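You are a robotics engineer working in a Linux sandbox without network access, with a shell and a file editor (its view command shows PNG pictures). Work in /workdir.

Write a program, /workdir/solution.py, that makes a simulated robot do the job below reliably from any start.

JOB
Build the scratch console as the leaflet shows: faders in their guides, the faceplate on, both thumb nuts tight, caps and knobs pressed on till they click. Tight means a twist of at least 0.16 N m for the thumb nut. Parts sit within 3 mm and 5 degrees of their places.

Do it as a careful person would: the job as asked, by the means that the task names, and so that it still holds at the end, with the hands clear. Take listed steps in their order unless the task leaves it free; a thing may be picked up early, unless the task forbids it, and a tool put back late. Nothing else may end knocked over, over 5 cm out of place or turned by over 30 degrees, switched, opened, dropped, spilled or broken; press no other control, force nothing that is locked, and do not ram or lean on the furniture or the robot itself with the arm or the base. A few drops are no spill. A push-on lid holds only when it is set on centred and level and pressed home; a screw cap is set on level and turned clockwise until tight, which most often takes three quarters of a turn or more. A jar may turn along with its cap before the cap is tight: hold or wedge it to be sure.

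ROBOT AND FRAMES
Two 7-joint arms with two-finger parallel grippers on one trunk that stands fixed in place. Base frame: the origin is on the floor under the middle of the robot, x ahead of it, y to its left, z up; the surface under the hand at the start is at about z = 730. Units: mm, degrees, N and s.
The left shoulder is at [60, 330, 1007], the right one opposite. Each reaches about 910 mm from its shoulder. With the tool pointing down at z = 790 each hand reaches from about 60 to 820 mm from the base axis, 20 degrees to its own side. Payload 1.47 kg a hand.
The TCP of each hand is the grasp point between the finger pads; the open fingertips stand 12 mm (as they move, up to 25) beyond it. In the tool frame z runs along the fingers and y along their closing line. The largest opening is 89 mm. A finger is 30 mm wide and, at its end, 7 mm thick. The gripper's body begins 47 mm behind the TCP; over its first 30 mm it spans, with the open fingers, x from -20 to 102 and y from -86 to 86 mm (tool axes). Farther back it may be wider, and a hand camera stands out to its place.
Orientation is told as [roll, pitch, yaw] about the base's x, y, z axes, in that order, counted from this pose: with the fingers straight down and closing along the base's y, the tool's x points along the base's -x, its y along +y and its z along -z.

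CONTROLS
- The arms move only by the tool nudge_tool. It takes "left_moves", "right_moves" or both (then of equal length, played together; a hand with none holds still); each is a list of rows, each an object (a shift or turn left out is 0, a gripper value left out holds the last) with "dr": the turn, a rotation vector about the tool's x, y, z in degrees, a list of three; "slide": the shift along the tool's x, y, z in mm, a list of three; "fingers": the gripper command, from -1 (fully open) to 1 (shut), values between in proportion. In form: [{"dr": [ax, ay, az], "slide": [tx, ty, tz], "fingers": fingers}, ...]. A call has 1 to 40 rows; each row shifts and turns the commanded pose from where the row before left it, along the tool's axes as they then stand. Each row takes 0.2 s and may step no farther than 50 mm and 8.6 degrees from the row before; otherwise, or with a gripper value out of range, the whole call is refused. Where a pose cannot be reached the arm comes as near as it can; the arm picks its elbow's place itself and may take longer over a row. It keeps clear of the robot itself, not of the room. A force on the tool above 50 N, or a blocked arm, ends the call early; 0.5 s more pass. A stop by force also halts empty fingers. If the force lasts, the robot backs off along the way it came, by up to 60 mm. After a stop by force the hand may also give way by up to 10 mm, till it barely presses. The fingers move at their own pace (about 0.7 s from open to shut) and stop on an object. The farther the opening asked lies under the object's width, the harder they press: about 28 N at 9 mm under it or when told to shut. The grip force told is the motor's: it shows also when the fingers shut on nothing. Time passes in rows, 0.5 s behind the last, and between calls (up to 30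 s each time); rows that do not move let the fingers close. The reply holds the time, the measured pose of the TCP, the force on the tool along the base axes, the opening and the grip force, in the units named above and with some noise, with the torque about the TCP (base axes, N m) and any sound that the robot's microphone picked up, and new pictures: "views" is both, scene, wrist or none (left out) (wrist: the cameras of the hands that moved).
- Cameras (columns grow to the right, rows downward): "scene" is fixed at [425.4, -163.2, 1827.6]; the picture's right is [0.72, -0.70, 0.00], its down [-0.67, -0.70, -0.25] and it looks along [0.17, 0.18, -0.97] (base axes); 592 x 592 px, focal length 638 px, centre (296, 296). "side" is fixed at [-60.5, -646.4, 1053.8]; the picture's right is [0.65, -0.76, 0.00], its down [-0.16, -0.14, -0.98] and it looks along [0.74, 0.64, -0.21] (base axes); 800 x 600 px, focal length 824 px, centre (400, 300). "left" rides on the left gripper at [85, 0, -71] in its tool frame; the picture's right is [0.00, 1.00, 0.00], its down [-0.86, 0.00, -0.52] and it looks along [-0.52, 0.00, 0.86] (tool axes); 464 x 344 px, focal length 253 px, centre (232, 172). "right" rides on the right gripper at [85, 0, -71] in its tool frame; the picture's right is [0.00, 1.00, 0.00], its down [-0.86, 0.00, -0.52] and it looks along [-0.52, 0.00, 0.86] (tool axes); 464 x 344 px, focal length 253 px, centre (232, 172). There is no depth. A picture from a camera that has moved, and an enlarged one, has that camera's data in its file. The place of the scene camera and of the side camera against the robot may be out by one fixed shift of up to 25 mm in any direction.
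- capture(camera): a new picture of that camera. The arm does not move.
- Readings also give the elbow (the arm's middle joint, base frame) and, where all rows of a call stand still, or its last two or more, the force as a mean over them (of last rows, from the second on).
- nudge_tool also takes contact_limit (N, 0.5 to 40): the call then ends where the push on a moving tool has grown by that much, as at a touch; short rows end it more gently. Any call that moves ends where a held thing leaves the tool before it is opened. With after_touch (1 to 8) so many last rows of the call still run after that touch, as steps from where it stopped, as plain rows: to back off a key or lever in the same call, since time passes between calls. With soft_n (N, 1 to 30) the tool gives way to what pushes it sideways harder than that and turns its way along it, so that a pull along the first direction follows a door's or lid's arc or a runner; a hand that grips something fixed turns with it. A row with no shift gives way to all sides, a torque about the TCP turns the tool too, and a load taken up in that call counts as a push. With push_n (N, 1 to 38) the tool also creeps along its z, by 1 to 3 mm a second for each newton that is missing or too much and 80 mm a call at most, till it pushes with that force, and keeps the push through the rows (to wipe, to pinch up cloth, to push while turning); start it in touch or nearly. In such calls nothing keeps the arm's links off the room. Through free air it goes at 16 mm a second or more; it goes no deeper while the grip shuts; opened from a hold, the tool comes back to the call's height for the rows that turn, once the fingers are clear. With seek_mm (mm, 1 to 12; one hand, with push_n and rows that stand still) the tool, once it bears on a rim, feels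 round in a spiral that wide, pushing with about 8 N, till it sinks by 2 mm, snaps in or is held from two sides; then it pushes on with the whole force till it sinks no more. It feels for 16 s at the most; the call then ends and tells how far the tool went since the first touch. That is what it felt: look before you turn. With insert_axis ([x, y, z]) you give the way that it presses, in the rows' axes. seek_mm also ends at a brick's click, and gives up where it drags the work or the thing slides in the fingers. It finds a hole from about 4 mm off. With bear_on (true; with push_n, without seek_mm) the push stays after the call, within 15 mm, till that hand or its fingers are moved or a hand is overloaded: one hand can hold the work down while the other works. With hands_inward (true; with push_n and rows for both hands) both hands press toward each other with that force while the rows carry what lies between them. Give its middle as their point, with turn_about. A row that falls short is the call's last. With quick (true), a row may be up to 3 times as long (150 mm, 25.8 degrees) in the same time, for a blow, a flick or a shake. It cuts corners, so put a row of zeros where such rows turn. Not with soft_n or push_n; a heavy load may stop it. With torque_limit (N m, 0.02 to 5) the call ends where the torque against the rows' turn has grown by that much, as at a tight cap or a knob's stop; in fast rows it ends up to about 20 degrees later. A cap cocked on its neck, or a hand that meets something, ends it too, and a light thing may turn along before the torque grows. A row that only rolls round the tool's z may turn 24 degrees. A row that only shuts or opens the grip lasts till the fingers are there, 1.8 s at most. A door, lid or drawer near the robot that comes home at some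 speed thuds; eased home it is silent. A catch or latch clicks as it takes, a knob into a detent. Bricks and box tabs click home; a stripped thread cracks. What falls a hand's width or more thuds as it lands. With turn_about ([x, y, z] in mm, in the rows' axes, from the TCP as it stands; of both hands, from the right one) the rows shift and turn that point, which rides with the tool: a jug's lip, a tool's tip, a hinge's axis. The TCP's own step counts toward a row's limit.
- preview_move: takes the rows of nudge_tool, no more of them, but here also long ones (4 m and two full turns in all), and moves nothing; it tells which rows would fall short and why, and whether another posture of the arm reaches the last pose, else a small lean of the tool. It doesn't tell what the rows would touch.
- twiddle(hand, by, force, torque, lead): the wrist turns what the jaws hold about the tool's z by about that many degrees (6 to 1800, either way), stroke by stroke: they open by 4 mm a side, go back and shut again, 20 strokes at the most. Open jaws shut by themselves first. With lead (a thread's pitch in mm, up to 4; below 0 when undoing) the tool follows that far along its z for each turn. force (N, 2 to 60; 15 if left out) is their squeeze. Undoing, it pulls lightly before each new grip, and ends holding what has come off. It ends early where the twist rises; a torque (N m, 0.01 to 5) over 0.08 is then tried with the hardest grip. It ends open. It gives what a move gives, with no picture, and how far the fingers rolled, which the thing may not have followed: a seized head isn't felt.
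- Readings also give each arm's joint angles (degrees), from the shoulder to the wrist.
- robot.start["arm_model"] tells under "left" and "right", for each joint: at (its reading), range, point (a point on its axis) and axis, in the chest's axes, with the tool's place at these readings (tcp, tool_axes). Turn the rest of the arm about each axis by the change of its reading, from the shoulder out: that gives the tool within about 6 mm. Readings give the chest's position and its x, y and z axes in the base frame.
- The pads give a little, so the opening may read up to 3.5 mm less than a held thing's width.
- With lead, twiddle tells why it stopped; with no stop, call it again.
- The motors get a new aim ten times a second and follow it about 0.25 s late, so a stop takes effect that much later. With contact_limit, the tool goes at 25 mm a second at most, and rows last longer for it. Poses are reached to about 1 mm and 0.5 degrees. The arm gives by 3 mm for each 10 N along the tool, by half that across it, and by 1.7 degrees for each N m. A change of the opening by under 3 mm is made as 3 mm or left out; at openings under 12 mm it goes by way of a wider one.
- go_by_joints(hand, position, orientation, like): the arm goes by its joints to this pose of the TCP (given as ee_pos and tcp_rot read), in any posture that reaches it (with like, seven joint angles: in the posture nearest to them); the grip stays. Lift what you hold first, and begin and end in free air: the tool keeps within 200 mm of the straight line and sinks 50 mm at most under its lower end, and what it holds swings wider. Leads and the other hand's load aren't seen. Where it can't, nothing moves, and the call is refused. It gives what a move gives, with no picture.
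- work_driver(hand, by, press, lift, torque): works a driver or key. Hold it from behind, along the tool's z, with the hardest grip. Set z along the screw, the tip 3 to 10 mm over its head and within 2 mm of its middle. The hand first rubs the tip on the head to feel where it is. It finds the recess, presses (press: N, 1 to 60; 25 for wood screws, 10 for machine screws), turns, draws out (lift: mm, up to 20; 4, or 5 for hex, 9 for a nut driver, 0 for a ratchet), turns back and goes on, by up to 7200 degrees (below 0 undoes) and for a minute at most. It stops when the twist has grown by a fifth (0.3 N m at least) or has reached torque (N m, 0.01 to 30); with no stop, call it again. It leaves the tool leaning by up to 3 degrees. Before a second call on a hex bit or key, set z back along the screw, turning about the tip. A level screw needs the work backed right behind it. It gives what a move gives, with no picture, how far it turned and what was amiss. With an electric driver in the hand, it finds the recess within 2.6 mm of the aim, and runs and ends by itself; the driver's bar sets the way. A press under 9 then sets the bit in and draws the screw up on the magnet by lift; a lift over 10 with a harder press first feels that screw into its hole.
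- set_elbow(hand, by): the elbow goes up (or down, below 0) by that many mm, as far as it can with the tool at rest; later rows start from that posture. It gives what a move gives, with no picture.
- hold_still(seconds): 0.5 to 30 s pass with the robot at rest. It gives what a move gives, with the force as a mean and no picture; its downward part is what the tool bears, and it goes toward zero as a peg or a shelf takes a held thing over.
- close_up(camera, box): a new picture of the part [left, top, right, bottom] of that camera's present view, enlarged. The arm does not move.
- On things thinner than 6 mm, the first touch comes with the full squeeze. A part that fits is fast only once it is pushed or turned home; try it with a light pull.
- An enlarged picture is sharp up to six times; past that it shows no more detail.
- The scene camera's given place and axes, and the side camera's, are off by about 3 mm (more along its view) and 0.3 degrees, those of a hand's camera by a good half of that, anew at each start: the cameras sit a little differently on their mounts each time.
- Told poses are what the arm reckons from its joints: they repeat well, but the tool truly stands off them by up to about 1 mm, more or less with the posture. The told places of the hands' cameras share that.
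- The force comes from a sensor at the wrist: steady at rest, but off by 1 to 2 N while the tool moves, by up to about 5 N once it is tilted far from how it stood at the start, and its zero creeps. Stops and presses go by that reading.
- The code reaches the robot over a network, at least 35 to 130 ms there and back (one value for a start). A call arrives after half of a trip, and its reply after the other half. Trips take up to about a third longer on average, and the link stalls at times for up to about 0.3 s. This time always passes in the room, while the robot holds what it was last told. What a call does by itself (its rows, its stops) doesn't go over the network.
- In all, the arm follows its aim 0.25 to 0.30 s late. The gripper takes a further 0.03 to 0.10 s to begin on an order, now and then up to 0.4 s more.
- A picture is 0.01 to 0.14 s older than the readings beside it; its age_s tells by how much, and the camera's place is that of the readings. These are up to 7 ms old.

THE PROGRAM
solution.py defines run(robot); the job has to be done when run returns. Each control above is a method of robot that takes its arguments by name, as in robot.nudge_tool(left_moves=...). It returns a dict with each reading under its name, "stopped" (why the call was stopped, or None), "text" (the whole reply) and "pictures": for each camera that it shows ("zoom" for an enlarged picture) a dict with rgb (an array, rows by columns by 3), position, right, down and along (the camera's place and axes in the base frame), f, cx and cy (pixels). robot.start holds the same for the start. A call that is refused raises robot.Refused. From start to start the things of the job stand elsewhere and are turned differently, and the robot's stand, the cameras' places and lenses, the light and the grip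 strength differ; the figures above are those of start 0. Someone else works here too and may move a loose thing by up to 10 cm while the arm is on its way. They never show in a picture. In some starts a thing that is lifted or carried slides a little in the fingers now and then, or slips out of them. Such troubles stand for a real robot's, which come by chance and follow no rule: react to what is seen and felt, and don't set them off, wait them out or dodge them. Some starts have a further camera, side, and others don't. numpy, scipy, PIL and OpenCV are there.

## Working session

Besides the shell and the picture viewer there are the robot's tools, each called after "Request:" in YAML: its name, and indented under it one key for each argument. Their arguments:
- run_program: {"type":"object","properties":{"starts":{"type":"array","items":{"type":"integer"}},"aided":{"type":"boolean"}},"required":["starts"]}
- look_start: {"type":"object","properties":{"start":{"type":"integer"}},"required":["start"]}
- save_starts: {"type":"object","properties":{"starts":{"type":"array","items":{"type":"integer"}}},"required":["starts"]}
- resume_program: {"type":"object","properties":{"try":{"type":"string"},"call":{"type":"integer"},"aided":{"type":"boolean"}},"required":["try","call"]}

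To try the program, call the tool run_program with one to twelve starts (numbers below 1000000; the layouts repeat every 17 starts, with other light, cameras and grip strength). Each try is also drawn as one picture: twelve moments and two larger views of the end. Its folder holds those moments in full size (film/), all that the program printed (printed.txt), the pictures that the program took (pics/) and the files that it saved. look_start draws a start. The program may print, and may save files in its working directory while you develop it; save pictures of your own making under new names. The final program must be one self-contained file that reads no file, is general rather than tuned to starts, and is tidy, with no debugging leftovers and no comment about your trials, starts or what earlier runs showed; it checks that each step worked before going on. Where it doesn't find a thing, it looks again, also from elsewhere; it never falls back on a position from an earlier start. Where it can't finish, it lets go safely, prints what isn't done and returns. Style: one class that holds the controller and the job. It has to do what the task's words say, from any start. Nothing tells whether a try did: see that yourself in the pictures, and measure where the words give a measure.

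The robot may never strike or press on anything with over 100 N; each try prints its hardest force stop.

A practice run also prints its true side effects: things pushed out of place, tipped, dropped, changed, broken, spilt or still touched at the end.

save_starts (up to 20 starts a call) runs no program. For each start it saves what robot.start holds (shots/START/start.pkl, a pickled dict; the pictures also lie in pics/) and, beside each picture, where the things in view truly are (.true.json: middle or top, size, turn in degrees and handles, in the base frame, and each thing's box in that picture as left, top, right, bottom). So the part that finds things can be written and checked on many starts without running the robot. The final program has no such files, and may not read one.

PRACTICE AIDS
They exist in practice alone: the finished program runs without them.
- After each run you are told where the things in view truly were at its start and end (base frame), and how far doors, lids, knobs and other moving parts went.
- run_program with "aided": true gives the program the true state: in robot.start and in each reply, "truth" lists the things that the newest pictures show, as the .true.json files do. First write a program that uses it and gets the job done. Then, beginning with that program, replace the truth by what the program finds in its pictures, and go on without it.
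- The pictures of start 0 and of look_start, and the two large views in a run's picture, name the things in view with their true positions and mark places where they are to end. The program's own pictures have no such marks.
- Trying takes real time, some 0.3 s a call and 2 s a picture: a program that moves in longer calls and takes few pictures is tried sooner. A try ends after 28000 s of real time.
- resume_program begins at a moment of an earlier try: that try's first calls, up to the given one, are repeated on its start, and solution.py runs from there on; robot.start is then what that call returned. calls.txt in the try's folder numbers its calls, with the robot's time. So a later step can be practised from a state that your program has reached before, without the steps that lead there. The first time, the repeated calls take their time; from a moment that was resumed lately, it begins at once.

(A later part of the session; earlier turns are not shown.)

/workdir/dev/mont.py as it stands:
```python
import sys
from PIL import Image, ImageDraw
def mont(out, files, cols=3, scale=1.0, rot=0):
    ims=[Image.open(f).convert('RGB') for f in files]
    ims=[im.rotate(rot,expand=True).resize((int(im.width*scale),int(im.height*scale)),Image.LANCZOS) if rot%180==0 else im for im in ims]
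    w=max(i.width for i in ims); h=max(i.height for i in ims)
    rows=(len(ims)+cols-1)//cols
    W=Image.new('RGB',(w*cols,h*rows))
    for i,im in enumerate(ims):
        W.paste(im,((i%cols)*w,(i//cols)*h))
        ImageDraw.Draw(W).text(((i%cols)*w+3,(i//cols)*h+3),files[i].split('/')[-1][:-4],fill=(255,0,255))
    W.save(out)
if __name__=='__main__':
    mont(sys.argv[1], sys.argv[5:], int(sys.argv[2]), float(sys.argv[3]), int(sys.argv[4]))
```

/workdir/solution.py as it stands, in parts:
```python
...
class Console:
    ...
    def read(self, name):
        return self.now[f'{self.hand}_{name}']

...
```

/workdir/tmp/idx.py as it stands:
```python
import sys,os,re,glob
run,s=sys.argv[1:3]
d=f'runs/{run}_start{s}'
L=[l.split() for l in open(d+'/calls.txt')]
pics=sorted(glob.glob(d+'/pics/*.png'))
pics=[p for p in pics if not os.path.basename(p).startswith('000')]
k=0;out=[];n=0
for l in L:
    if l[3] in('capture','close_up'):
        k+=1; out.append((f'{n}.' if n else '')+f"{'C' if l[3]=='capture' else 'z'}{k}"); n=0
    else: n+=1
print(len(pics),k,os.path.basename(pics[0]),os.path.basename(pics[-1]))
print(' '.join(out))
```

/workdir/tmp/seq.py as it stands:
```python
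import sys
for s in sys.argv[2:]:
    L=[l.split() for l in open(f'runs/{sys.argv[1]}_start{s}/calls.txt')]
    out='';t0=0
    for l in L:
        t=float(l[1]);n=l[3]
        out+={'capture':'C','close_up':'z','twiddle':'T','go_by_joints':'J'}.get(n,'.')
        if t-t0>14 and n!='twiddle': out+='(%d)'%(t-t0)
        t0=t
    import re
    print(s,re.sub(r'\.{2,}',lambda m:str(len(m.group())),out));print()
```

```bash
cd /workdir && python3 - <<'EOF'
src=open('tmp/chk.py').read()
head,tail=src.split('D={')[0],'CH='+src.split('\nCH=')[1]
D={131:"568 -54 794 90;568 55 794 -90;492 1 794 0;577 1 806 -90;568 -54 812 -90;568 55 812 90;492 1 812 180;472 81 807 0;681 -80 807 0;654 -48 811 0;654 0 811 0;655 48 811 0",
132:"616 -55 794 -91;618 55 794 89;542 2 794 179;626 0 806 -91;618 55 812 -92;616 -55 812 -91;542 2 812 179;522 82 807 0;729 -82 807 0;704 46 811 0;704 -2 811 0;703 -50 811 0",
133:"671 53 794 89;669 -56 794 -91;594 0 794 179;679 -1 806 -91;671 53 812 -91;669 -56 812 88;594 0 812 179;574 80 807 0;782 -83 807 0;755 -51 811 0;756 -3 811 0;757 45 811 0",
134:"573 105 794 89;572 -5 794 89;497 51 794 179;581 50 806 -90;572 -5 812 -91;573 105 812 90;497 51 812 179;685 -31 807 0;477 131 807 0;660 97 811 0;659 49 811 0;658 1 811 0",
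135:"572 107 794 -91;570 -3 794 89;495 53 794 -1;579 52 806 -91;570 -3 812 -92;572 107 812 -91;495 53 812 -1;683 -30 807 0;476 133 807 0;658 98 811 0;657 50 811 0;656 3 811 0",
136:"666 -7 794 88;670 102 794 -92;593 50 794 -2;676 48 806 -92;666 -7 812 -92;670 102 812 89;593 50 812 178;779 -36 807 0;574 130 807 0;756 92 811 0;754 44 811 0;753 -4 811 0",
137:"665 -2 794 88;669 107 794 -92;592 55 794 178;675 52 806 -92;665 -2 812 -92;669 107 812 88;592 55 812 -2;778 -32 807 0;574 136 807 0;752 1 811 0;754 49 811 0;756 97 811 0",
138:"572 -105 794 -90;572 5 794 90;496 -50 794 0;580 -50 806 -90;572 5 812 -90;572 -105 812 90;496 -50 812 0;685 -130 807 0;475 30 807 0;658 -98 811 0;658 -50 811 0;658 -2 811 0",
139:"625 -55 794 -90;624 54 794 -90;549 0 794 180;633 0 806 -90;625 -55 812 -90;624 54 812 -90;549 0 812 -180;738 -80 807 0;528 80 807 0;711 48 811 0;711 0 811 0;711 -48 811 0",
140:"666 -4 794 -91;668 105 794 89;592 52 794 179;676 50 806 -91;668 105 812 89;666 -4 812 -91;592 52 812 -1;572 132 807 0;779 -32 807 0;752 0 811 0;753 48 811 0;754 96 811 0",
141:"572 -104 794 -90;572 5 794 -90;496 -49 794 -180;580 -50 806 -90;572 5 812 -90;572 -104 812 -90;496 -49 812 -180;475 30 807 0;685 -130 807 0;658 -2 811 0;658 -50 811 0;658 -98 811 0",
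142:"620 4 794 90;621 -106 794 90;545 -52 794 -180;629 -51 806 -90;621 -106 812 -90;620 4 812 -89;545 -52 812 0;524 28 807 0;734 -131 807 0;707 -99 811 0;707 -51 811 0;707 -3 811 0"}
exec(head+tail)
EOF
python3 tmp/seq.py 035 131 132 133 134 135 136 137 138 139 140 141 142 | grep .; cmp solution.py runs/035_start142/solution.py && echo same
```

```text
131 max xy err 1.4 max z err 0.0 max turn 0.0
132 max xy err 1.1 max z err 0.0 max turn 1.0
133 max xy err 1.6 max z err 0.0 max turn 1.0
134 max xy err 1.4 max z err 0.0 max turn 1.0
135 max xy err 1.0 max z err 0.0 max turn 1.0
136 max xy err 1.6 max z err 0.0 max turn 1.0
137 max xy err 1.4 max z err 0.0 max turn 0.0
138 max xy err 0.0 max z err 0.0 max turn 0.0
139 max xy err 1.4 max z err 0.0 max turn 0.0
140 max xy err 1.3 max z err 0.0 max turn 0.0
141 max xy err 1.0 max z err 0.0 max turn 0.0
142 max xy err 1.0 max z err 0.0 max turn 1.0
131 JJ2C3C2Czzzzz.C.Cz.Czzz2z.z.z.z.Cz.C.C.Cz2Cz5z6C10C2Cz5Cz8z2Cz5Cz8z2Cz5Cz9z3z.z.z.z2Cz5z8z3Cz5Cz3TTT2z2Czz5Cz3TTT2z.Cz2Cz5z6Cz5Cz13z.Cz2Cz5z6Cz5z6Czzz5Cz11z.Cz2Cz5z6Cz5z6Cz5Cz12z2Cz5Cz14z2Cz5Cz14z2Cz5Cz14z2C10C.
132 JJ2C3C2Czzzzz.Cz.Cz.Czzzz2z.z.z.z.C.C.C.Cz2Cz5z6C16C2Cz5Cz8z2Cz2Cz5z6Cz5Cz4(17)11z2Cz5Cz9z3z.z.z.z2Cz5z8z3Cz2Cz5Cz3TTT2z2Cz5z6Cz5Cz3TTT2z2Cz5z5Cz2Cz5z6Cz5Cz15z.Cz2Cz5z6Cz5Cz13z.Cz2Cz5z6Cz5Cz11z2Cz5Cz14z2Cz5Cz13z2Cz2Cz5Cz13z2C16C.
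133 JJ2C3C2Czz.Czzzzzz.C.Czz2z.z.z.z.C.C.C.Cz2C22C2Cz5Cz9z2Czz5Cz8z2Cz5Cz8z3z.z.z.z2Cz5z4(17)12z3Czz5Cz3TTT2z2Cz5z6Czz5Cz3TTT2z.Cz2Czz5z6Cz5z6Cz5Cz13z.Cz2Cz5z6J.Cz5z6Cz5Cz12z.Czz2Czz5z6Cz5z6Cz5Cz13z2Cz5Cz14z2Cz5z6J.Cz5Cz13z2Czz5Cz13z2C22C.
134 JJ2C3C2Czzzzzz.C.C.Cz2z.z.z.z.C.C.C.C.Czzz.C.C.C.J.C.C.C.C.C.C2z.z.z.z.(31).z.z.J.z.z.(17).C15C2Czz5Cz4(17)11z7z6Czz5Cz4(17)11z2Cz5Cz8z3z.z.z.z2Cz5z4(17)11z3Czz6Cz2Cz5Cz3TTT2z2Czz5Cz3TTT2z.Cz2Cz5z6Cz5z6Cz5Cz13z.Cz2Cz5z6Cz5z6Cz5Cz13z.Czz2Cz5z6Cz5z6Cz5Cz12z2Cz5z6Cz5Cz13z2Cz5Cz13z7Cz12z2C15C.
135 JJ2C3C2Czzzz.Cz.C.Czzz2z.z.z.z.C.C.C.Cz.C.C.C.Czz2C15C2J.Cz5z6Cz5Cz4(17)11z2Cz5Cz8z2Cz5Cz4(17)11z3z.z.z.z2Cz2Cz5z4(18)12z3Cz5Cz3TTT2z2Cz5Cz3TTT2z.Cz2Cz5z6Cz5z6Cz5z6Cz5Cz13z.Cz3Cz5z6Cz5Cz12z.Cz3Cz5z6Cz5Cz13z2Cz5z6Cz5Cz14z2Cz5Cz14z2Cz5Cz13z2C15C.
136 JJ2C3C2Czzzzz.Czzzz.C.Czz2z.z.z.z2Cz5z6C28C2Cz5Cz8z2Cz5Cz8z2Cz5z6Cz5Cz4(17)11z3z.z.z.z2Cz5z4(17)10z3Cz5Cz3TTT2z2Cz5z6Cz5Cz3TTT2z.Cz.Cz2Cz5z6Cz5z6Cz5Cz12z2Cz5z6Cz5z6Cz5Cz12z.Cz2Cz5z6Cz5z6Cz5Cz11z2J.Cz5Cz14z2Cz5Cz15z2Cz5Cz13z3C27C.
137 JJ2C3Cz2Czzz.Cz.C.Czzzz2z.z.z.z.C.C.C.Czz2Cz5z6Cz5z6C28C2C2Cz2Cz5Cz8z2Cz5Cz9z2Cz5Cz9z3z.z.z.z2Cz5z8z3Cz5Cz3TTT2z2Cz5z6Cz5Cz3TTT2z.Cz2Cz5z6Cz5Cz4(18)16z.Cz2Cz5z6Cz5z6Cz5Cz4(17)16z.Cz2Cz5z6Cz5z6Cz5Cz4(17)16z2Cz5Cz14z2Cz2Cz5Cz14z2Cz5Cz14z3C27C.
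138 JJ2C3C2Czz.Czz.Czz.Czzzz2z.z.z.z.C.C.C.Czz2Cz5Cz4(17)12z2Cz5Cz8z2Czz5Cz4(17)11z3z.z.J.z.z2Cz5z8z3Czz5z6Czzz5Cz3TTT2z2Czz5Cz3TTT2z.Cz2Cz5z6Cz8z.z2J.Cz2Czz5Cz14z.Cz2Cz5z6Cz5z6Cz7z.z.z2Cz.Cz2J.Cz5z6Cz5Cz12z.Cz2Cz5z6Cz5z6Cz5Cz11z2J.Czz5Cz14z2Cz5Cz13z2Czz5Cz13z.
139 JJ2C3C2Czz.Czzz.Cz.Czz2z.z.z.z.Cz.C.C.Czz2Cz5z6C16C2Cz5Cz4(17)12z2Cz5Cz8z2Cz5z6Czz5Cz9z3z.z.z.z2Cz6C2Cz5z4(17)7z3Cz5Cz3TTT2z2Cz5Cz3TTT2z.Cz2Cz5z5Cz2Cz5z6Cz5z6Cz5Cz14z2Cz5z6Cz5Cz12z.Cz2Cz5z6Cz5Cz12z2Cz5Cz14z2Cz5z6Cz5Cz14z2Cz5z6Cz5Cz12z2C16C.
140 JJ2C3C2Czzzzzz.Cz.Cz.Czz2z.z.z.z.C.C.C.Cz2Cz5z6C28C2Cz5Cz8z2Cz5Cz4(17)11z2Czz5Cz9z3z.z.z.z2Cz5z8z3Cz2Cz5Cz3TTT2z2Czz5Cz3TTT2z.Cz2Cz5z6Cz5z6J.Cz5Cz13z.Cz2Cz5z6Cz5Cz13z.Cz2Cz5z6Cz5z6Cz5Cz12z2Cz2Cz5Cz13z2Cz5Cz14z2Cz5Cz14z3C27C.
141 JJ2C3Cz2Cz.Czz.Cz.Czzzzz2z.z.z.z.C.C.C.Czz2Czz5Cz9z2Czz2Czz5Cz8z2Cz5Cz8z3z.z.J.z.z2Cz6z4(17)10z3Cz5Cz4TTT2z2Cz5Cz3TTT2z.Cz2Cz5z6Cz5z6Cz5Cz13z.Cz2Czz5z6Cz5z6Cz5Cz12z.Cz2Czz5z6Cz5z6Cz5Cz12z2Cz5Cz14z2Cz5Cz14z2Cz5Cz13z.
142 JJ2C3C2Czz.C.Cz.Czzzzz2z.z.z.z.C.C.C.Cz.C.Czzz.Cz.C.Cz2J.C12C2Czz5Cz4(17)11z2Cz5Cz8z2Czz5Cz9z3z.z.z.z2Cz5z9z3Cz5Cz3TTT2z2Cz5Cz3TTT2z.Cz2Cz5z5Cz2Cz5z6Cz5z6Cz5Cz13z2Cz5z6Cz5Cz12z.Cz2J.Cz5z6Cz5z6Cz5Cz13z2Cz5Cz13z2Cz5z6Cz5Cz14z2Cz5Cz13z2C12C.
same
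```

View /workdir/runs/035_start137/film.png

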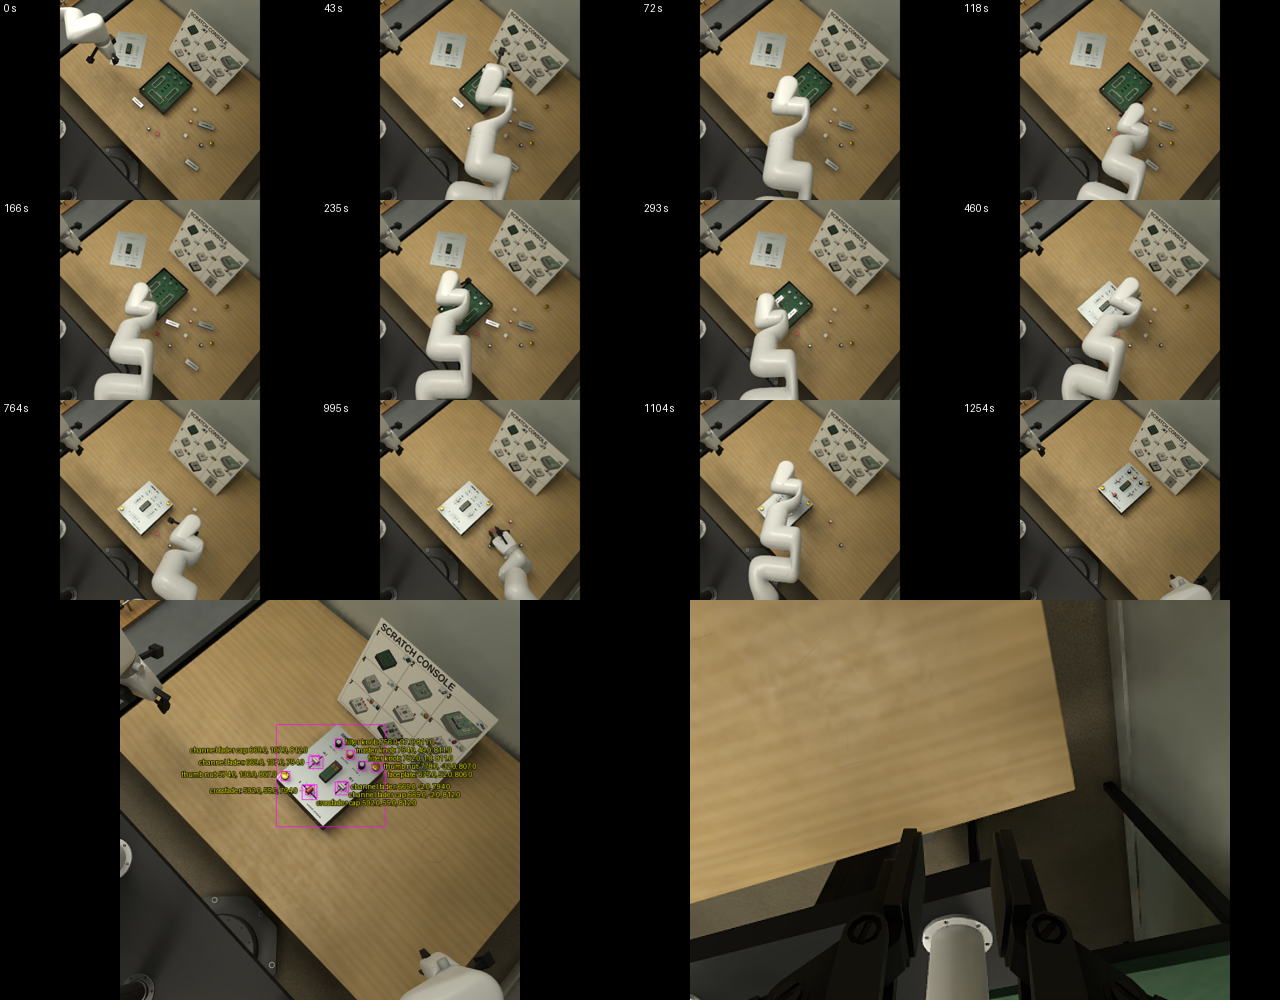

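```bash
cd /workdir && for s in 134 138 139; do echo == $s; python3 tmp/idx.py 035 $s; done
```

```text
== 134
144 144 007_right.png 610_right.png
4.C1 3.C2 2.C3 z4 z5 z6 z7 z8 z9 1.C10 1.C11 1.C12 z13 2.z14 1.z15 1.z16 1.z17 1.C18 1.C19 1.C20 1.C21 1.C22 z23 z24 z25 1.C26 1.C27 1.C28 3.C29 1.C30 1.C31 1.C32 1.C33 1.C34 2.z35 1.z36 1.z37 1.z38 2.z39 1.z40 3.z41 1.z42 2.C43 15.C44 2.C45 z46 z47 5.C48 z49 15.z50 7.z51 6.C52 z53 z54 5.C55 z56 15.z57 2.C58 z59 5.C60 z61 8.z62 3.z63 1.z64 1.z65 1.z66 2.C67 z68 5.z69 15.z70 3.C71 z72 z73 6.C74 z75 2.C76 z77 5.C78 z79 8.z80 2.C81 z82 z83 5.C84 z85 8.z86 1.C87 z88 2.C89 z90 5.z91 6.C92 z93 5.z94 6.C95 z96 5.C97 z98 13.z99 1.C100 z101 2.C102 z103 5.z104 6.C105 z106 5.z107 6.C108 z109 5.C110 z111 13.z112 1.C113 z114 z115 2.C116 z117 5.z118 6.C119 z120 5.z121 6.C122 z123 5.C124 z125 12.z126 2.C127 z128 5.z129 6.C130 z131 5.C132 z133 13.z134 2.C135 z136 5.C137 z138 13.z139 7.C140 z141 12.z142 2.C143 15.C144
== 138
139 139 007_right.png 556_zoom.png
4.C1 3.C2 2.C3 z4 z5 1.C6 z7 z8 1.C9 z10 z11 1.C12 z13 z14 z15 z16 2.z17 1.z18 1.z19 1.z20 1.C21 1.C22 1.C23 1.C24 z25 z26 2.C27 z28 5.C29 z30 16.z31 2.C32 z33 5.C34 z35 8.z36 2.C37 z38 z39 5.C40 z41 15.z42 3.z43 1.z44 3.z45 1.z46 2.C47 z48 5.z49 8.z50 3.C51 z52 z53 5.z54 6.C55 z56 z57 z58 5.C59 z60 8.z61 2.C62 z63 z64 5.C65 z66 8.z67 1.C68 z69 2.C70 z71 5.z72 6.C73 z74 8.z75 1.z76 4.C77 z78 2.C79 z80 z81 5.C82 z83 14.z84 1.C85 z86 2.C87 z88 5.z89 6.C90 z91 5.z92 6.C93 z94 7.z95 1.z96 1.z97 2.C98 z99 1.C100 z101 4.C102 z103 5.z104 6.C105 z106 5.C107 z108 12.z109 1.C110 z111 2.C112 z113 5.z114 6.C115 z116 5.z117 6.C118 z119 5.C120 z121 11.z122 4.C123 z124 z125 5.C126 z127 14.z128 2.C129 z130 5.C131 z132 13.z133 2.C134 z135 z136 5.C137 z138 13.z139
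== 139
129 129 007_right.png 577_right.png
4.C1 3.C2 2.C3 z4 z5 1.C6 z7 z8 z9 1.C10 z11 1.C12 z13 z14 2.z15 1.z16 1.z17 1.z18 1.C19 z20 1.C21 1.C22 1.C23 z24 z25 2.C26 z27 5.z28 6.C29 16.C30 2.C31 z32 5.C33 z34 16.z35 2.C36 z37 5.C38 z39 8.z40 2.C41 z42 5.z43 6.C44 z45 z46 5.C47 z48 9.z49 3.z50 1.z51 1.z52 1.z53 2.C54 z55 6.C56 2.C57 z58 5.z59 11.z60 3.C61 z62 5.C63 z64 8.z65 2.C66 z67 5.C68 z69 8.z70 1.C71 z72 2.C73 z74 5.z75 5.C76 z77 2.C78 z79 5.z80 6.C81 z82 5.z83 6.C84 z85 5.C86 z87 14.z88 2.C89 z90 5.z91 6.C92 z93 5.C94 z95 12.z96 1.C97 z98 2.C99 z100 5.z101 6.C102 z103 5.C104 z105 12.z106 2.C107 z108 5.C109 z110 14.z111 2.C112 z113 5.z114 6.C115 z116 5.C117 z118 14.z119 2.C120 z121 5.z122 6.C123 z124 5.C125 z126 12.z127 2.C128 16.C129
```

```bash
cd /workdir && P(){ s=$1; shift; for k in "$@"; do ls runs/035_start$s/pics/*.png | grep -v "/000_" | sed -n ${k}p; done; }; python3 dev/mont.py tmp/m.png 5 0.62 0 $(P 134 3 4 5 6 7 8 9 22 23 24 25 39 40 41 42 43 51 52 71 73) ; python3 dev/mont.py tmp/m2.png 5 0.62 0 $(P 134 74 75 139 140 141) $(P 138 73 74 75 77 78) $(P 138 94 95 96 98 99) $(P 139 54 55 56 57 58)
```

```text
(no output)
```

View /workdir/tmp/m.png

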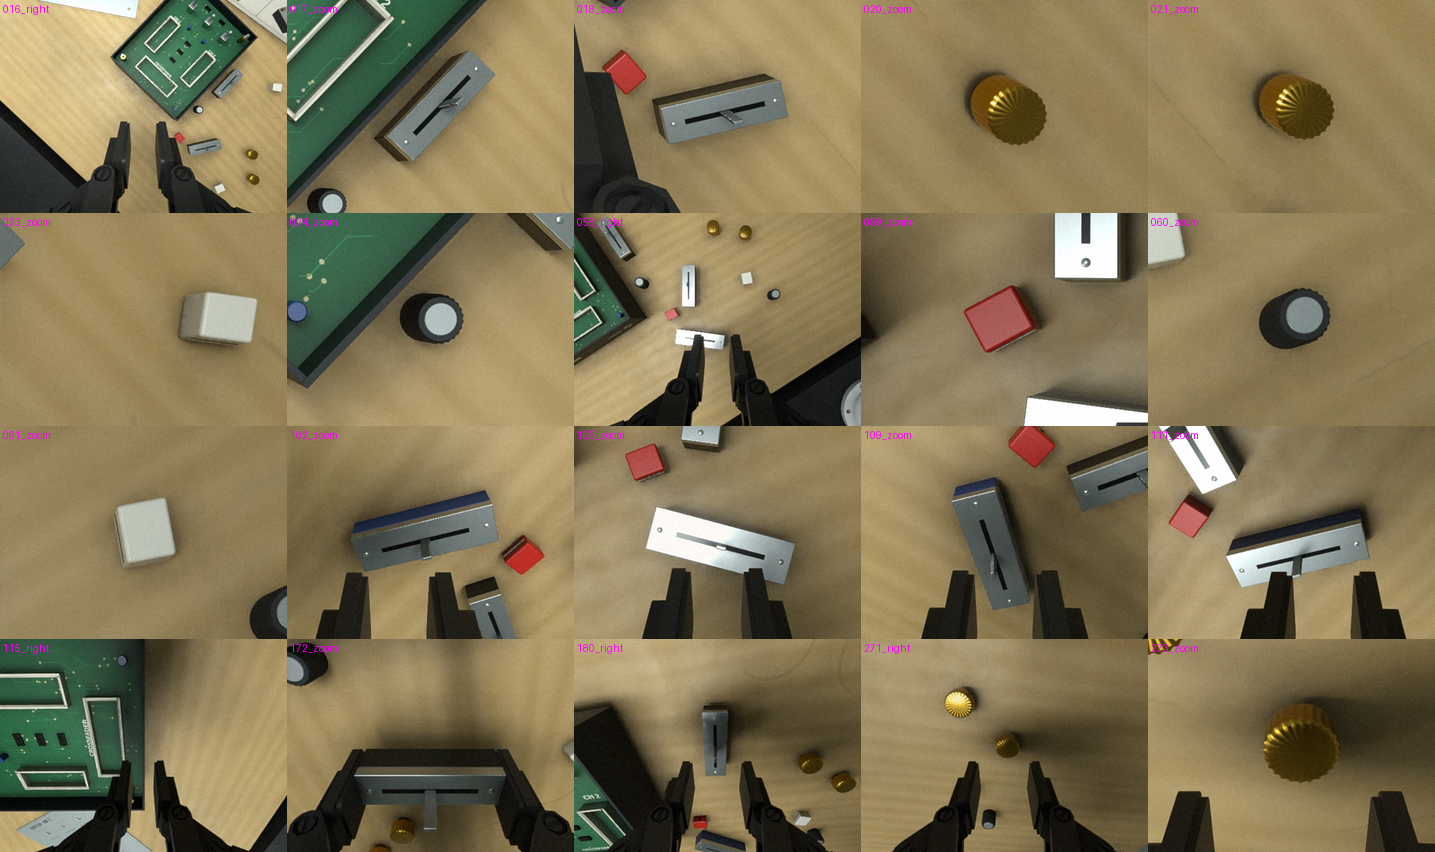

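View /workdir/tmp/m2.png

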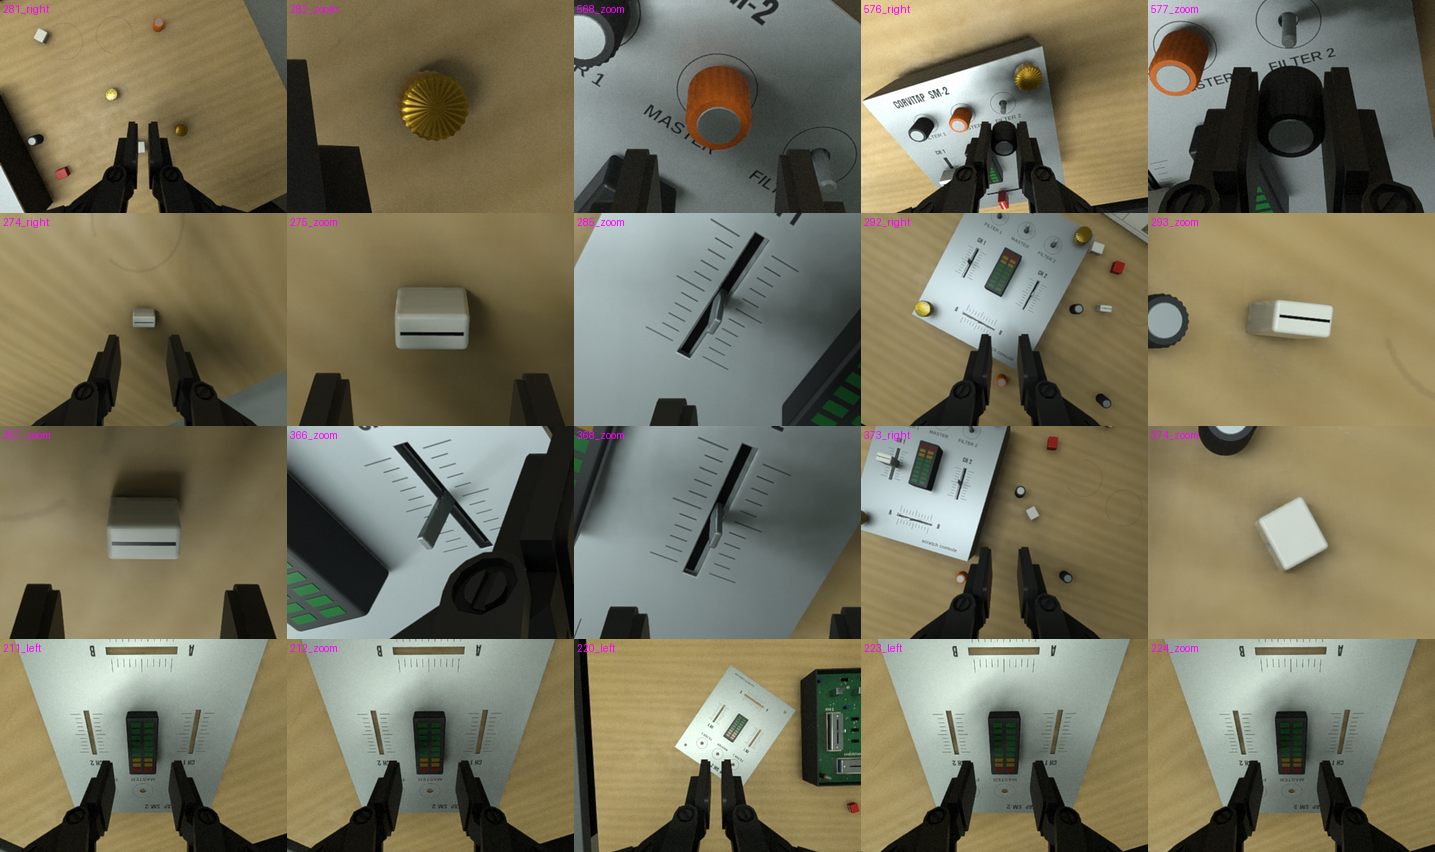

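Request:
run_program:
  starts: [1007,2519,8342,15263,47108,90211,123456,250774,398021,512930,777001,934567]

```text
start 1007: the program ran to its end; ended at 1231 s after 577 calls; force stops 0; side effects: none; picture: runs/036_start1007/film.png
truly, at the start (base frame, mm): channel fader middle [451.0, -93.0, 751.0], turned -54.0 degrees; channel fader middle [505.0, -212.0, 751.0], turned 95.0 degrees; crossfader middle [744.0, -414.0, 751.0], turned 90.0 degrees; faceplate middle [611.0, 312.0, 740.0], turned -81.0 degrees; channel fader cap middle [523.0, -325.0, 736.0], turned 95.0 degrees; channel fader cap middle [629.0, -352.0, 736.0], turned -132.0 degrees; crossfader cap middle [784.0, -338.0, 736.0], turned -102.0 degrees; thumb nut middle [720.0, -253.0, 739.0], turned 137.0 degrees; thumb nut middle [599.0, -193.0, 739.0], turned 65.0 degrees; filter knob middle [574.0, -134.0, 740.0], turned 164.0 degrees; master knob middle [481.0, -278.0, 740.0], turned -48.0 degrees; filter knob middle [584.0, -254.0, 740.0], turned -21.0 degrees
truly, at the end (base frame, mm): channel fader middle [667.0, -4.0, 794.0], turned -91.0 degrees; channel fader middle [669.0, 106.0, 794.0], turned 89.0 degrees; crossfader middle [593.0, 53.0, 794.0], turned 179.0 degrees; faceplate middle [677.0, 51.0, 806.0], turned -91.0 degrees; channel fader cap middle [669.0, 106.0, 812.0], turned 88.0 degrees; channel fader cap middle [667.0, -4.0, 812.0], turned -92.0 degrees; crossfader cap middle [593.0, 53.0, 812.0], turned -2.0 degrees; thumb nut middle [573.0, 133.0, 807.0], turned 160.0 degrees; thumb nut middle [779.0, -32.0, 807.0], turned 51.0 degrees; filter knob middle [753.0, 1.0, 811.0], turned 130.0 degrees; master knob middle [754.0, 49.0, 811.0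], turned -20.0 degrees; filter knob middle [755.0, 97.0, 811.0], turned 22.0 degrees
The console is built.

start 2519: the program ran to its end; ended at 1170 s after 544 calls; force stops 0; side effects: none; picture: runs/036_start2519/film.png
truly, at the start (base frame, mm): channel fader middle [718.0, -178.0, 751.0], turned -17.0 degrees; channel fader middle [624.0, -210.0, 751.0], turned -163.0 degrees; crossfader middle [771.0, -281.0, 751.0], turned 94.0 degrees; faceplate middle [534.0, 310.0, 740.0], turned 54.0 degrees; channel fader cap middle [530.0, -279.0, 736.0], turned -127.0 degrees; channel fader cap middle [532.0, -179.0, 736.0], turned -137.0 degrees; crossfader cap middle [425.0, -34.0, 736.0], turned -138.0 degrees; thumb nut middle [337.0, -142.0, 739.0], turned 31.0 degrees; thumb nut middle [589.0, -330.0, 739.0], turned -18.0 degrees; filter knob middle [421.0, -224.0, 740.0], turned -6.0 degrees; master knob middle [823.0, -355.0, 740.0], turned -150.0 degrees; filter knob middle [838.0, -58.0, 740.0], turned 56.0 degrees; console chassis middle [630.0, 0.0, 773.0], turned -90.0 degrees
truly, at the end (base frame, mm): channel fader middle [619.0, -59.0, 794.0], turned -91.0 degrees; channel fader middle [621.0, 50.0, 794.0], turned -91.0 degrees; crossfader middle [544.0, -4.0, 794.0], turned 179.0 degrees; faceplate middle [629.0, -5.0, 806.0], turned -91.0 degrees; channel fader cap middle [621.0, 50.0, 812.0], turned -91.0 degrees; channel fader cap middle [619.0, -59.0, 812.0], turned -91.0 degrees; crossfader cap middle [544.0, -4.0, 812.0], turned -1.0 degrees; thumb nut middle [732.0, -86.0, 807.0], turned -12.0 degrees; thumb nut middle [525.0, 77.0, 807.0], turned 2.0 degrees; filter knob middle [707.0, 42.0, 811.0],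 turned 9.0 degrees; master knob middle [706.0, -6.0, 811.0], turned -150.0 degrees; filter knob middle [706.0, -54.0, 811.0], turned 87.0 degrees
The console is built.

start 8342: the program ran to its end; ended at 1059 s after 460 calls; force stops 0; side effects: none; picture: runs/036_start8342/film.png
truly, at the start (base frame, mm): channel fader middle [645.0, -194.0, 751.0], turned 66.0 degrees; channel fader middle [644.0, -450.0, 751.0], turned -14.0 degrees; crossfader middle [671.0, -334.0, 751.0], turned -39.0 degrees; faceplate middle [561.0, 328.0, 740.0], turned -154.0 degrees; channel fader cap middle [535.0, -140.0, 736.0], turned 154.0 degrees; channel fader cap middle [531.0, -268.0, 736.0], turned 51.0 degrees; crossfader cap middle [592.0, -267.0, 736.0], turned 131.0 degrees; thumb nut middle [570.0, -219.0, 739.0], turned -156.0 degrees; thumb nut middle [404.0, -221.0, 739.0], turned -126.0 degrees; filter knob middle [512.0, -218.0, 740.0], turned 90.0 degrees; master knob middle [418.0, -6.0, 740.0], turned 4.0 degrees; filter knob middle [475.0, -429.0, 740.0], turned -8.0 degrees; console chassis middle [580.0, 0.0, 773.0], turned -90.0 degrees
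truly, at the end (base frame, mm): channel fader middle [572.0, -53.0, 794.0], turned 90.0 degrees; channel fader middle [572.0, 56.0, 794.0], turned -90.0 degrees; crossfader middle [497.0, 1.0, 794.0], turned 0.0 degrees; faceplate middle [581.0, 2.0, 806.0], turned -90.0 degrees; channel fader cap middle [572.0, 56.0, 812.0], turned -90.0 degrees; channel fader cap middle [572.0, -53.0, 812.0], turned 90.0 degrees; crossfader cap middle [497.0, 1.0, 812.0], turned 180.0 degrees; thumb nut middle [476.0, 82.0, 807.0], turned -148.0 degrees; thumb nut middle [686.0, -79.0, 807.0], turned -154.0 degrees; filter knob middle [659.0, -47.0, 811.0], turned 61.0 degrees; master knob middle [659.0, 1.0, 811.0], turned 4.0 degrees; filter knob middle [659.0, 49.0, 811.0], turned 42.0 degrees
The console is built.

start 15263: the program ran to its end; ended at 1251 s after 553 calls; force stops 0; side effects: none; picture: runs/036_start15263/film.png
truly, at the start (base frame, mm): channel fader middle [634.0, -181.0, 751.0], turned 175.0 degrees; channel fader middle [756.0, -258.0, 751.0], turned -111.0 degrees; crossfader middle [691.0, -388.0, 751.0], turned 5.0 degrees; faceplate middle [705.0, 289.0, 740.0], turned 127.0 degrees; channel fader cap middle [567.0, -234.0, 736.0], turned -91.0 degrees; channel fader cap middle [868.0, -198.0, 736.0], turned 78.0 degrees; crossfader cap middle [676.0, -276.0, 736.0], turned 54.0 degrees; thumb nut middle [766.0, -145.0, 739.0], turned 106.0 degrees; thumb nut middle [614.0, -291.0, 739.0], turned 94.0 degrees; filter knob middle [744.0, -316.0, 740.0], turned -139.0 degrees; master knob middle [854.0, -103.0, 740.0], turned 28.0 degrees; filter knob middle [447.0, -234.0, 740.0], turned -158.0 degrees; console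 chassis middle [680.0, 0.0, 773.0], turned -90.0 degrees
truly, at the end (base frame, mm): channel fader middle [670.0, 57.0, 794.0], turned 89.0 degrees; channel fader middle [669.0, -53.0, 794.0], turned -91.0 degrees; crossfader middle [594.0, 2.0, 794.0], turned 180.0 degrees; faceplate middle [677.0, 1.0, 806.0], turned -91.0 degrees; channel fader cap middle [670.0, 57.0, 812.0], turned -90.0 degrees; channel fader cap middle [669.0, -53.0, 812.0], turned -90.0 degrees; crossfader cap middle [594.0, 2.0, 812.0], turned 0.0 degrees; thumb nut middle [573.0, 83.0, 807.0], turned 81.0 degrees; thumb nut middle [782.0, -79.0, 807.0], turned 79.0 degrees; filter knob middle [755.0, -47.0, 811.0], turned -153.0 degrees; master knob middle [755.0, 1.0, 811.0], turned 104.0 degrees; filter knob middle [756.0, 49.0, 811.0], turned -142.0 degrees
The console is built.

start 47108: the program ran to its end; ended at 1409 s after 644 calls; force stops 0; side effects: none; picture: runs/036_start47108/film.png
truly, at the start (base frame, mm): channel fader middle [503.0, 110.0, 751.0], turned 1.0 degrees; channel fader middle [464.0, -356.0, 751.0], turned -172.0 degrees; crossfader middle [683.0, -272.0, 751.0], turned 25.0 degrees; faceplate middle [714.0, 415.0, 740.0], turned 125.0 degrees; channel fader cap middle [710.0, -160.0, 736.0], turned -75.0 degrees; channel fader cap middle [559.0, -224.0, 736.0], turned 10.0 degrees; crossfader cap middle [454.0, -104.0, 736.0], turned -148.0 degrees; thumb nut middle [630.0, -359.0, 739.0], turned -8.0 degrees; thumb nut middle [857.0, -283.0, 739.0], turned 118.0 degrees; filter knob middle [580.0, -323.0, 740.0], turned -29.0 degrees; master knob middle [638.0, -190.0, 740.0], turned 125.0 degrees; filter knob middle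 [439.0, -47.0, 740.0], turned 41.0 degrees; console chassis middle [680.0, 50.0, 773.0], turned -90.0 degrees
truly, at the end (base frame, mm): channel fader middle [670.0, -3.0, 794.0], turned -92.0 degrees; channel fader middle [674.0, 106.0, 794.0], turned -92.0 degrees; crossfader middle [597.0, 54.0, 794.0], turned 178.0 degrees; faceplate middle [680.0, 51.0, 806.0], turned -92.0 degrees; channel fader cap middle [670.0, -3.0, 812.0], turned 89.0 degrees; channel fader cap middle [674.0, 106.0, 812.0], turned 88.0 degrees; crossfader cap middle [597.0, 54.0, 812.0], turned -2.0 degrees; thumb nut middle [783.0, -33.0, 807.0], turned -36.0 degrees; thumb nut middle [579.0, 134.0, 807.0], turned 100.0 degrees; filter knob middle [760.0, 96.0, 811.0], turned 14.0 degrees; master knob middle [759.0, 48.0, 811.0], turned -100.0 degrees; filter knob middle [757.0, 0.0, 811.0], turned 29.0 degrees
The console is built.

start 90211: the program ran to its end; ended at 1020 s after 434 calls; force stops 0; side effects: none; picture: runs/036_start90211/film.png
truly, at the start (base frame, mm): channel fader middle [425.0, -326.0, 751.0], turned 134.0 degrees; channel fader middle [534.0, -412.0, 751.0], turned -46.0 degrees; crossfader middle [631.0, -349.0, 751.0], turned 44.0 degrees; faceplate middle [389.0, 192.0, 740.0], turned 84.0 degrees; channel fader cap middle [456.0, -479.0, 736.0], turned 55.0 degrees; channel fader cap middle [520.0, -272.0, 736.0], turned -55.0 degrees; crossfader cap middle [611.0, -520.0, 736.0], turned -168.0 degrees; thumb nut middle [398.0, -121.0, 739.0], turned -134.0 degrees; thumb nut middle [449.0, -251.0, 739.0], turned -24.0 degrees; filter knob middle [416.0, -29.0, 740.0], turned 37.0 degrees; master knob middle [617.0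, -476.0, 740.0], turned -114.0 degrees; filter knob middle [782.0, -290.0, 740.0], turned -87.0 degrees; console chassis middle [580.0, -50.0, 773.0], turned -90.0 degrees
truly, at the end (base frame, mm): channel fader middle [572.0, 5.0, 794.0], turned 90.0 degrees; channel fader middle [572.0, -105.0, 794.0], turned -90.0 degrees; crossfader middle [496.0, -50.0, 794.0], turned -180.0 degrees; faceplate middle [580.0, -50.0, 806.0], turned -90.0 degrees; channel fader cap middle [572.0, 5.0, 813.0], turned 91.0 degrees; channel fader cap middle [572.0, -105.0, 812.0], turned -90.0 degrees; crossfader cap middle [496.0, -50.0, 812.0], turned 0.0 degrees; thumb nut middle [685.0, -130.0, 807.0], turned -175.0 degrees; thumb nut middle [475.0, 30.0, 807.0], turned -4.0 degrees; filter knob middle [658.0, -2.0, 811.0], turned 52.0 degrees; master knob middle [658.0, -50.0, 811.0], turned -71.0 degrees; filter knob middle [658.0, -98.0, 811.0], turned -132.0 degrees
The console is built.

start 123456: the program ran to its end; ended at 1035 s after 428 calls; force stops 0; side effects: none; picture: runs/036_start123456/film.png
truly, at the start (base frame, mm): channel fader middle [529.0, -217.0, 751.0], turned -40.0 degrees; channel fader middle [427.0, -237.0, 751.0], turned 107.0 degrees; crossfader middle [598.0, -306.0, 751.0], turned -106.0 degrees; faceplate middle [462.0, 211.0, 740.0], turned 99.0 degrees; channel fader cap middle [701.0, -474.0, 736.0], turned -27.0 degrees; channel fader cap middle [727.0, -180.0, 736.0], turned 99.0 degrees; crossfader cap middle [714.0, -235.0, 736.0], turned 11.0 degrees; thumb nut middle [347.0, -453.0, 739.0], turned -107.0 degrees; thumb nut middle [714.0, -413.0, 739.0], turned -95.0 degrees; filter knob middle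 [603.0, -201.0, 740.0], turned 145.0 degrees; master knob middle [407.0, -139.0, 740.0], turned 51.0 degrees; filter knob middle [468.0, -338.0, 740.0], turned 40.0 degrees; console chassis middle [580.0, -50.0, 773.0], turned -90.0 degrees
truly, at the end (base frame, mm): channel fader middle [572.0, -105.0, 794.0], turned -90.0 degrees; channel fader middle [572.0, 5.0, 794.0], turned 90.0 degrees; crossfader middle [496.0, -50.0, 794.0], turned 0.0 degrees; faceplate middle [580.0, -50.0, 806.0], turned -90.0 degrees; channel fader cap middle [572.0, 5.0, 812.0], turned -90.0 degrees; channel fader cap middle [572.0, -105.0, 812.0], turned 90.0 degrees; crossfader cap middle [496.0, -50.0, 812.0], turned 0.0 degrees; thumb nut middle [685.0, -130.0, 807.0], turned -82.0 degrees; thumb nut middle [475.0, 30.0, 807.0], turned -72.0 degrees; filter knob middle [658.0, -98.0, 811.0], turned 57.0 degrees; master knob middle [658.0, -50.0, 811.0], turned 51.0 degrees; filter knob middle [658.0, -2.0, 811.0], turned 72.0 degrees
The console is built.

start 250774: the program ran to its end; ended at 1150 s after 536 calls; force stops 0; side effects: none; picture: runs/036_start250774/film.png
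truly, at the start (base frame, mm): channel fader middle [791.0, -77.0, 751.0], turned -102.0 degrees; channel fader middle [670.0, -84.0, 751.0], turned -26.0 degrees; crossfader middle [671.0, -178.0, 751.0], turned 117.0 degrees; faceplate middle [689.0, 437.0, 740.0], turned -128.0 degrees; channel fader cap middle [563.0, -220.0, 736.0], turned -97.0 degrees; channel fader cap middle [558.0, -277.0, 736.0], turned -10.0 degrees; crossfader cap middle [407.0, 51.0, 736.0], turned 110.0 degrees; thumb nut middle [727.0, -246.0, 739.0], turned 2.0 degrees; thumb nut middle [533.0, -64.0, 739.0], turned -72.0 degrees; filter knob middle [759.0, -174.0, 740.0], turned -142.0 degrees; master knob middle [811.0, -198.0, 740.0], turned -150.0 degrees; filter knob middle [594.0, -71.0, 740.0], turned -178.0 degrees; console chassis middle [680.0, 100.0, 773.0], turned -90.0 degrees
truly, at the end (base frame, mm): channel fader middle [670.0, 46.0, 794.0], turned -92.0 degrees; channel fader middle [674.0, 155.0, 794.0], turned -92.0 degrees; crossfader middle [596.0, 103.0, 794.0], turned 178.0 degrees; faceplate middle [680.0, 101.0, 806.0], turned -92.0 degrees; channel fader cap middle [674.0, 155.0, 812.0], turned -92.0 degrees; channel fader cap middle [670.0, 46.0, 812.0], turned -91.0 degrees; crossfader cap middle [596.0, 103.0, 812.0], turned 178.0 degrees; thumb nut middle [578.0, 184.0, 807.0], turned 38.0 degrees; thumb nut middle [782.0, 17.0, 807.0], turned -116.0 degrees; filter knob middle [756.0, 50.0, 811.0], turned -40.0 degrees; master knob middle [758.0, 98.0, 811.0], turned -93.0 degrees; filter knob middle [760.0, 146.0, 811.0], turned -180.0 degrees
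The console is built.

start 398021: the program ran to its end; ended at 1318 s after 621 calls; force stops 0; side effects: none; picture: runs/036_start398021/film.png
truly, at the start (base frame, mm): channel fader middle [546.0, -285.0, 751.0], turned 167.0 degrees; channel fader middle [478.0, -3.0, 751.0], turned -42.0 degrees; crossfader middle [797.0, -221.0, 751.0], turned -42.0 degrees; faceplate middle [665.0, 322.0, 740.0], turned -173.0 degrees; channel fader cap middle [570.0, -144.0, 736.0], turned 129.0 degrees; channel fader cap middle [602.0, -300.0, 736.0], turned 147.0 degrees; crossfader cap middle [700.0, -309.0, 736.0], turned 80.0 degrees; thumb nut middle [651.0, -85.0, 739.0], turned 5.0 degrees; thumb nut middle [743.0, -111.0, 739.0], turned -20.0 degrees; filter knob middle [463.0, -317.0, 740.0], turned -91.0 degrees; master knob middle [706.0, -235.0, 740.0], turned -176.0 degrees; filter knob middle [725.0, -191.0, 740.0], turned 47.0 degrees; console chassis middle [680.0, 50.0, 773.0], turned -90.0 degrees
truly, at the end (base frame, mm): channel fader middle [666.0, -7.0, 794.0], turned 88.0 degrees; channel fader middle [671.0, 102.0, 794.0], turned -92.0 degrees; crossfader middle [593.0, 51.0, 794.0], turned -2.0 degrees; faceplate middle [678.0, 48.0, 806.0], turned -93.0 degrees; channel fader cap middle [666.0, -7.0, 812.0], turned 88.0 degrees; channel fader cap middle [671.0, 102.0, 812.0], turned 88.0 degrees; crossfader cap middle [593.0, 51.0, 812.0], turned -2.0 degrees; thumb nut middle [778.0, -37.0, 807.0], turned 8.0 degrees; thumb nut middle [576.0, 132.0, 807.0], turned -17.0 degrees; filter knob middle [757.0, 92.0, 811.0], turned -49.0 degrees; master knob middle [755.0, 44.0, 811.0], turned -149.0 degrees;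 filter knob middle [753.0, -4.0, 811.0], turned 25.0 degrees
The console is built.

start 512930: the program ran to its end; ended at 1126 s after 498 calls; force stops 0; side effects: none; picture: runs/036_start512930/film.png
truly, at the start (base frame, mm): channel fader middle [676.0, -454.0, 751.0], turned 74.0 degrees; channel fader middle [725.0, -327.0, 751.0], turned 45.0 degrees; crossfader middle [715.0, -527.0, 751.0], turned 69.0 degrees; faceplate middle [635.0, 250.0, 740.0], turned 19.0 degrees; channel fader cap middle [557.0, -215.0, 736.0], turned -65.0 degrees; channel fader cap middle [391.0, -300.0, 736.0], turned -173.0 degrees; crossfader cap middle [470.0, -416.0, 736.0], turned -170.0 degrees; thumb nut middle [578.0, -367.0, 739.0], turned 84.0 degrees; thumb nut middle [570.0, -322.0, 739.0], turned 161.0 degrees; filter knob middle [558.0, -265.0, 740.0], turned -160.0 degrees; master knob middle [338.0, -178.0, 740.0], turned 49.0 degrees; filter knob middle [504.0, -491.0, 740.0], turned -128.0 degrees; console chassis middle [630.0, -50.0, 773.0], turned -90.0 degrees
truly, at the end (base frame, mm): channel fader middle [622.0, 6.0, 794.0], turned 88.0 degrees; channel fader middle [618.0, -104.0, 794.0], turned 88.0 degrees; crossfader middle [545.0, -47.0, 794.0], turned 178.0 degrees; faceplate middle [628.0, -50.0, 806.0], turned -92.0 degrees; channel fader cap middle [618.0, -104.0, 812.0], turned -92.0 degrees; channel fader cap middle [622.0, 6.0, 812.0], turned -92.0 degrees; crossfader cap middle [545.0, -47.0, 812.0], turned -2.0 degrees; thumb nut middle [526.0, 34.0, 807.0], turned 102.0 degrees; thumb nut middle [731.0, -132.0, 807.0], turned -171.0 degrees; filter knob middle [705.0, -100.0, 811.0], turned -176.0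 degrees; master knob middle [706.0, -52.0, 811.0], turned 62.0 degrees; filter knob middle [708.0, -4.0, 811.0], turned -84.0 degrees
The console is built.

start 777001: the program ran to its end; ended at 1074 s after 477 calls; force stops 0; side effects: none; picture: runs/036_start777001/film.png
truly, at the start (base frame, mm): channel fader middle [449.0, -94.0, 751.0], turned -100.0 degrees; channel fader middle [588.0, -163.0, 751.0], turned 119.0 degrees; crossfader middle [381.0, -326.0, 751.0], turned -89.0 degrees; faceplate middle [613.0, 391.0, 740.0], turned -99.0 degrees; channel fader cap middle [688.0, -83.0, 736.0], turned 7.0 degrees; channel fader cap middle [716.0, -175.0, 736.0], turned -137.0 degrees; crossfader cap middle [668.0, -315.0, 736.0], turned 174.0 degrees; thumb nut middle [468.0, -316.0, 739.0], turned -145.0 degrees; thumb nut middle [653.0, -232.0, 739.0], turned 100.0 degrees; filter knob middle [348.0, -203.0, 740.0], turned 115.0 degrees; master knob middle [627.0, -100.0, 740.0], turned -79.0 degrees; filter knob middle [544.0, -219.0, 740.0], turned 1.0 degrees; console chassis middle [580.0, 50.0, 773.0], turned -90.0 degrees
truly, at the end (base frame, mm): channel fader middle [572.0, 104.0, 794.0], turned -89.0 degrees; channel fader middle [574.0, -6.0, 794.0], turned 91.0 degrees; crossfader middle [498.0, 48.0, 794.0], turned 1.0 degrees; faceplate middle [582.0, 50.0, 806.0], turned -89.0 degrees; channel fader cap middle [574.0, -6.0, 812.0], turned -88.0 degrees; channel fader cap middle [572.0, 104.0, 812.0], turned -88.0 degrees; crossfader cap middle [498.0, 48.0, 812.0], turned 2.0 degrees; thumb nut middle [688.0, -29.0, 807.0], turned -138.0 degrees; thumb nut middle [475.0, 127.0, 807.0], turned 123.0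 degrees; filter knob middle [661.0, 3.0, 811.0], turned 86.0 degrees; master knob middle [660.0, 51.0, 811.0], turned -106.0 degrees; filter knob middle [659.0, 99.0, 811.0], turned 31.0 degrees
The console is built.

start 934567: the program ran to its end; ended at 1041 s after 438 calls; force stops 0; side effects: none; picture: runs/036_start934567/film.png
truly, at the start (base frame, mm): channel fader middle [425.0, -326.0, 751.0], turned 134.0 degrees; channel fader middle [534.0, -412.0, 751.0], turned -46.0 degrees; crossfader middle [631.0, -349.0, 751.0], turned 44.0 degrees; faceplate middle [389.0, 192.0, 740.0], turned 84.0 degrees; channel fader cap middle [456.0, -479.0, 736.0], turned 55.0 degrees; channel fader cap middle [520.0, -272.0, 736.0], turned -55.0 degrees; crossfader cap middle [612.0, -519.0, 736.0], turned -168.0 degrees; thumb nut middle [398.0, -121.0, 739.0], turned -134.0 degrees; thumb nut middle [449.0, -251.0, 739.0], turned -24.0 degrees; filter knob middle [416.0, -29.0, 740.0], turned 37.0 degrees; master knob middle [617.0, -476.0, 740.0], turned -114.0 degrees; filter knob middle [782.0, -290.0, 740.0], turned -87.0 degrees; console chassis middle [580.0, -50.0, 773.0], turned -90.0 degrees
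truly, at the end (base frame, mm): channel fader middle [572.0, 6.0, 794.0], turned 90.0 degrees; channel fader middle [572.0, -105.0, 794.0], turned -90.0 degrees; crossfader middle [496.0, -49.0, 794.0], turned 180.0 degrees; faceplate middle [580.0, -50.0, 806.0], turned -90.0 degrees; channel fader cap middle [572.0, 6.0, 812.0], turned 89.0 degrees; channel fader cap middle [572.0, -105.0, 812.0], turned -90.0 degrees; crossfader cap middle [496.0, -49.0, 812.0], turned -1.0 degrees; thumb nut middle [475.0, 30.0, 807.0], turned -143.0 degrees; thumb nut middle [685.0, -130.0, 807.0], turned -64.0 degrees; filter knob middle [658.0, -2.0, 811.0], turned 21.0 degrees; master knob middle [658.0, -50.0, 811.0], turned -73.0 degrees; filter knob middle [658.0, -98.0, 811.0], turned -72.0 degrees
The console is built.
```

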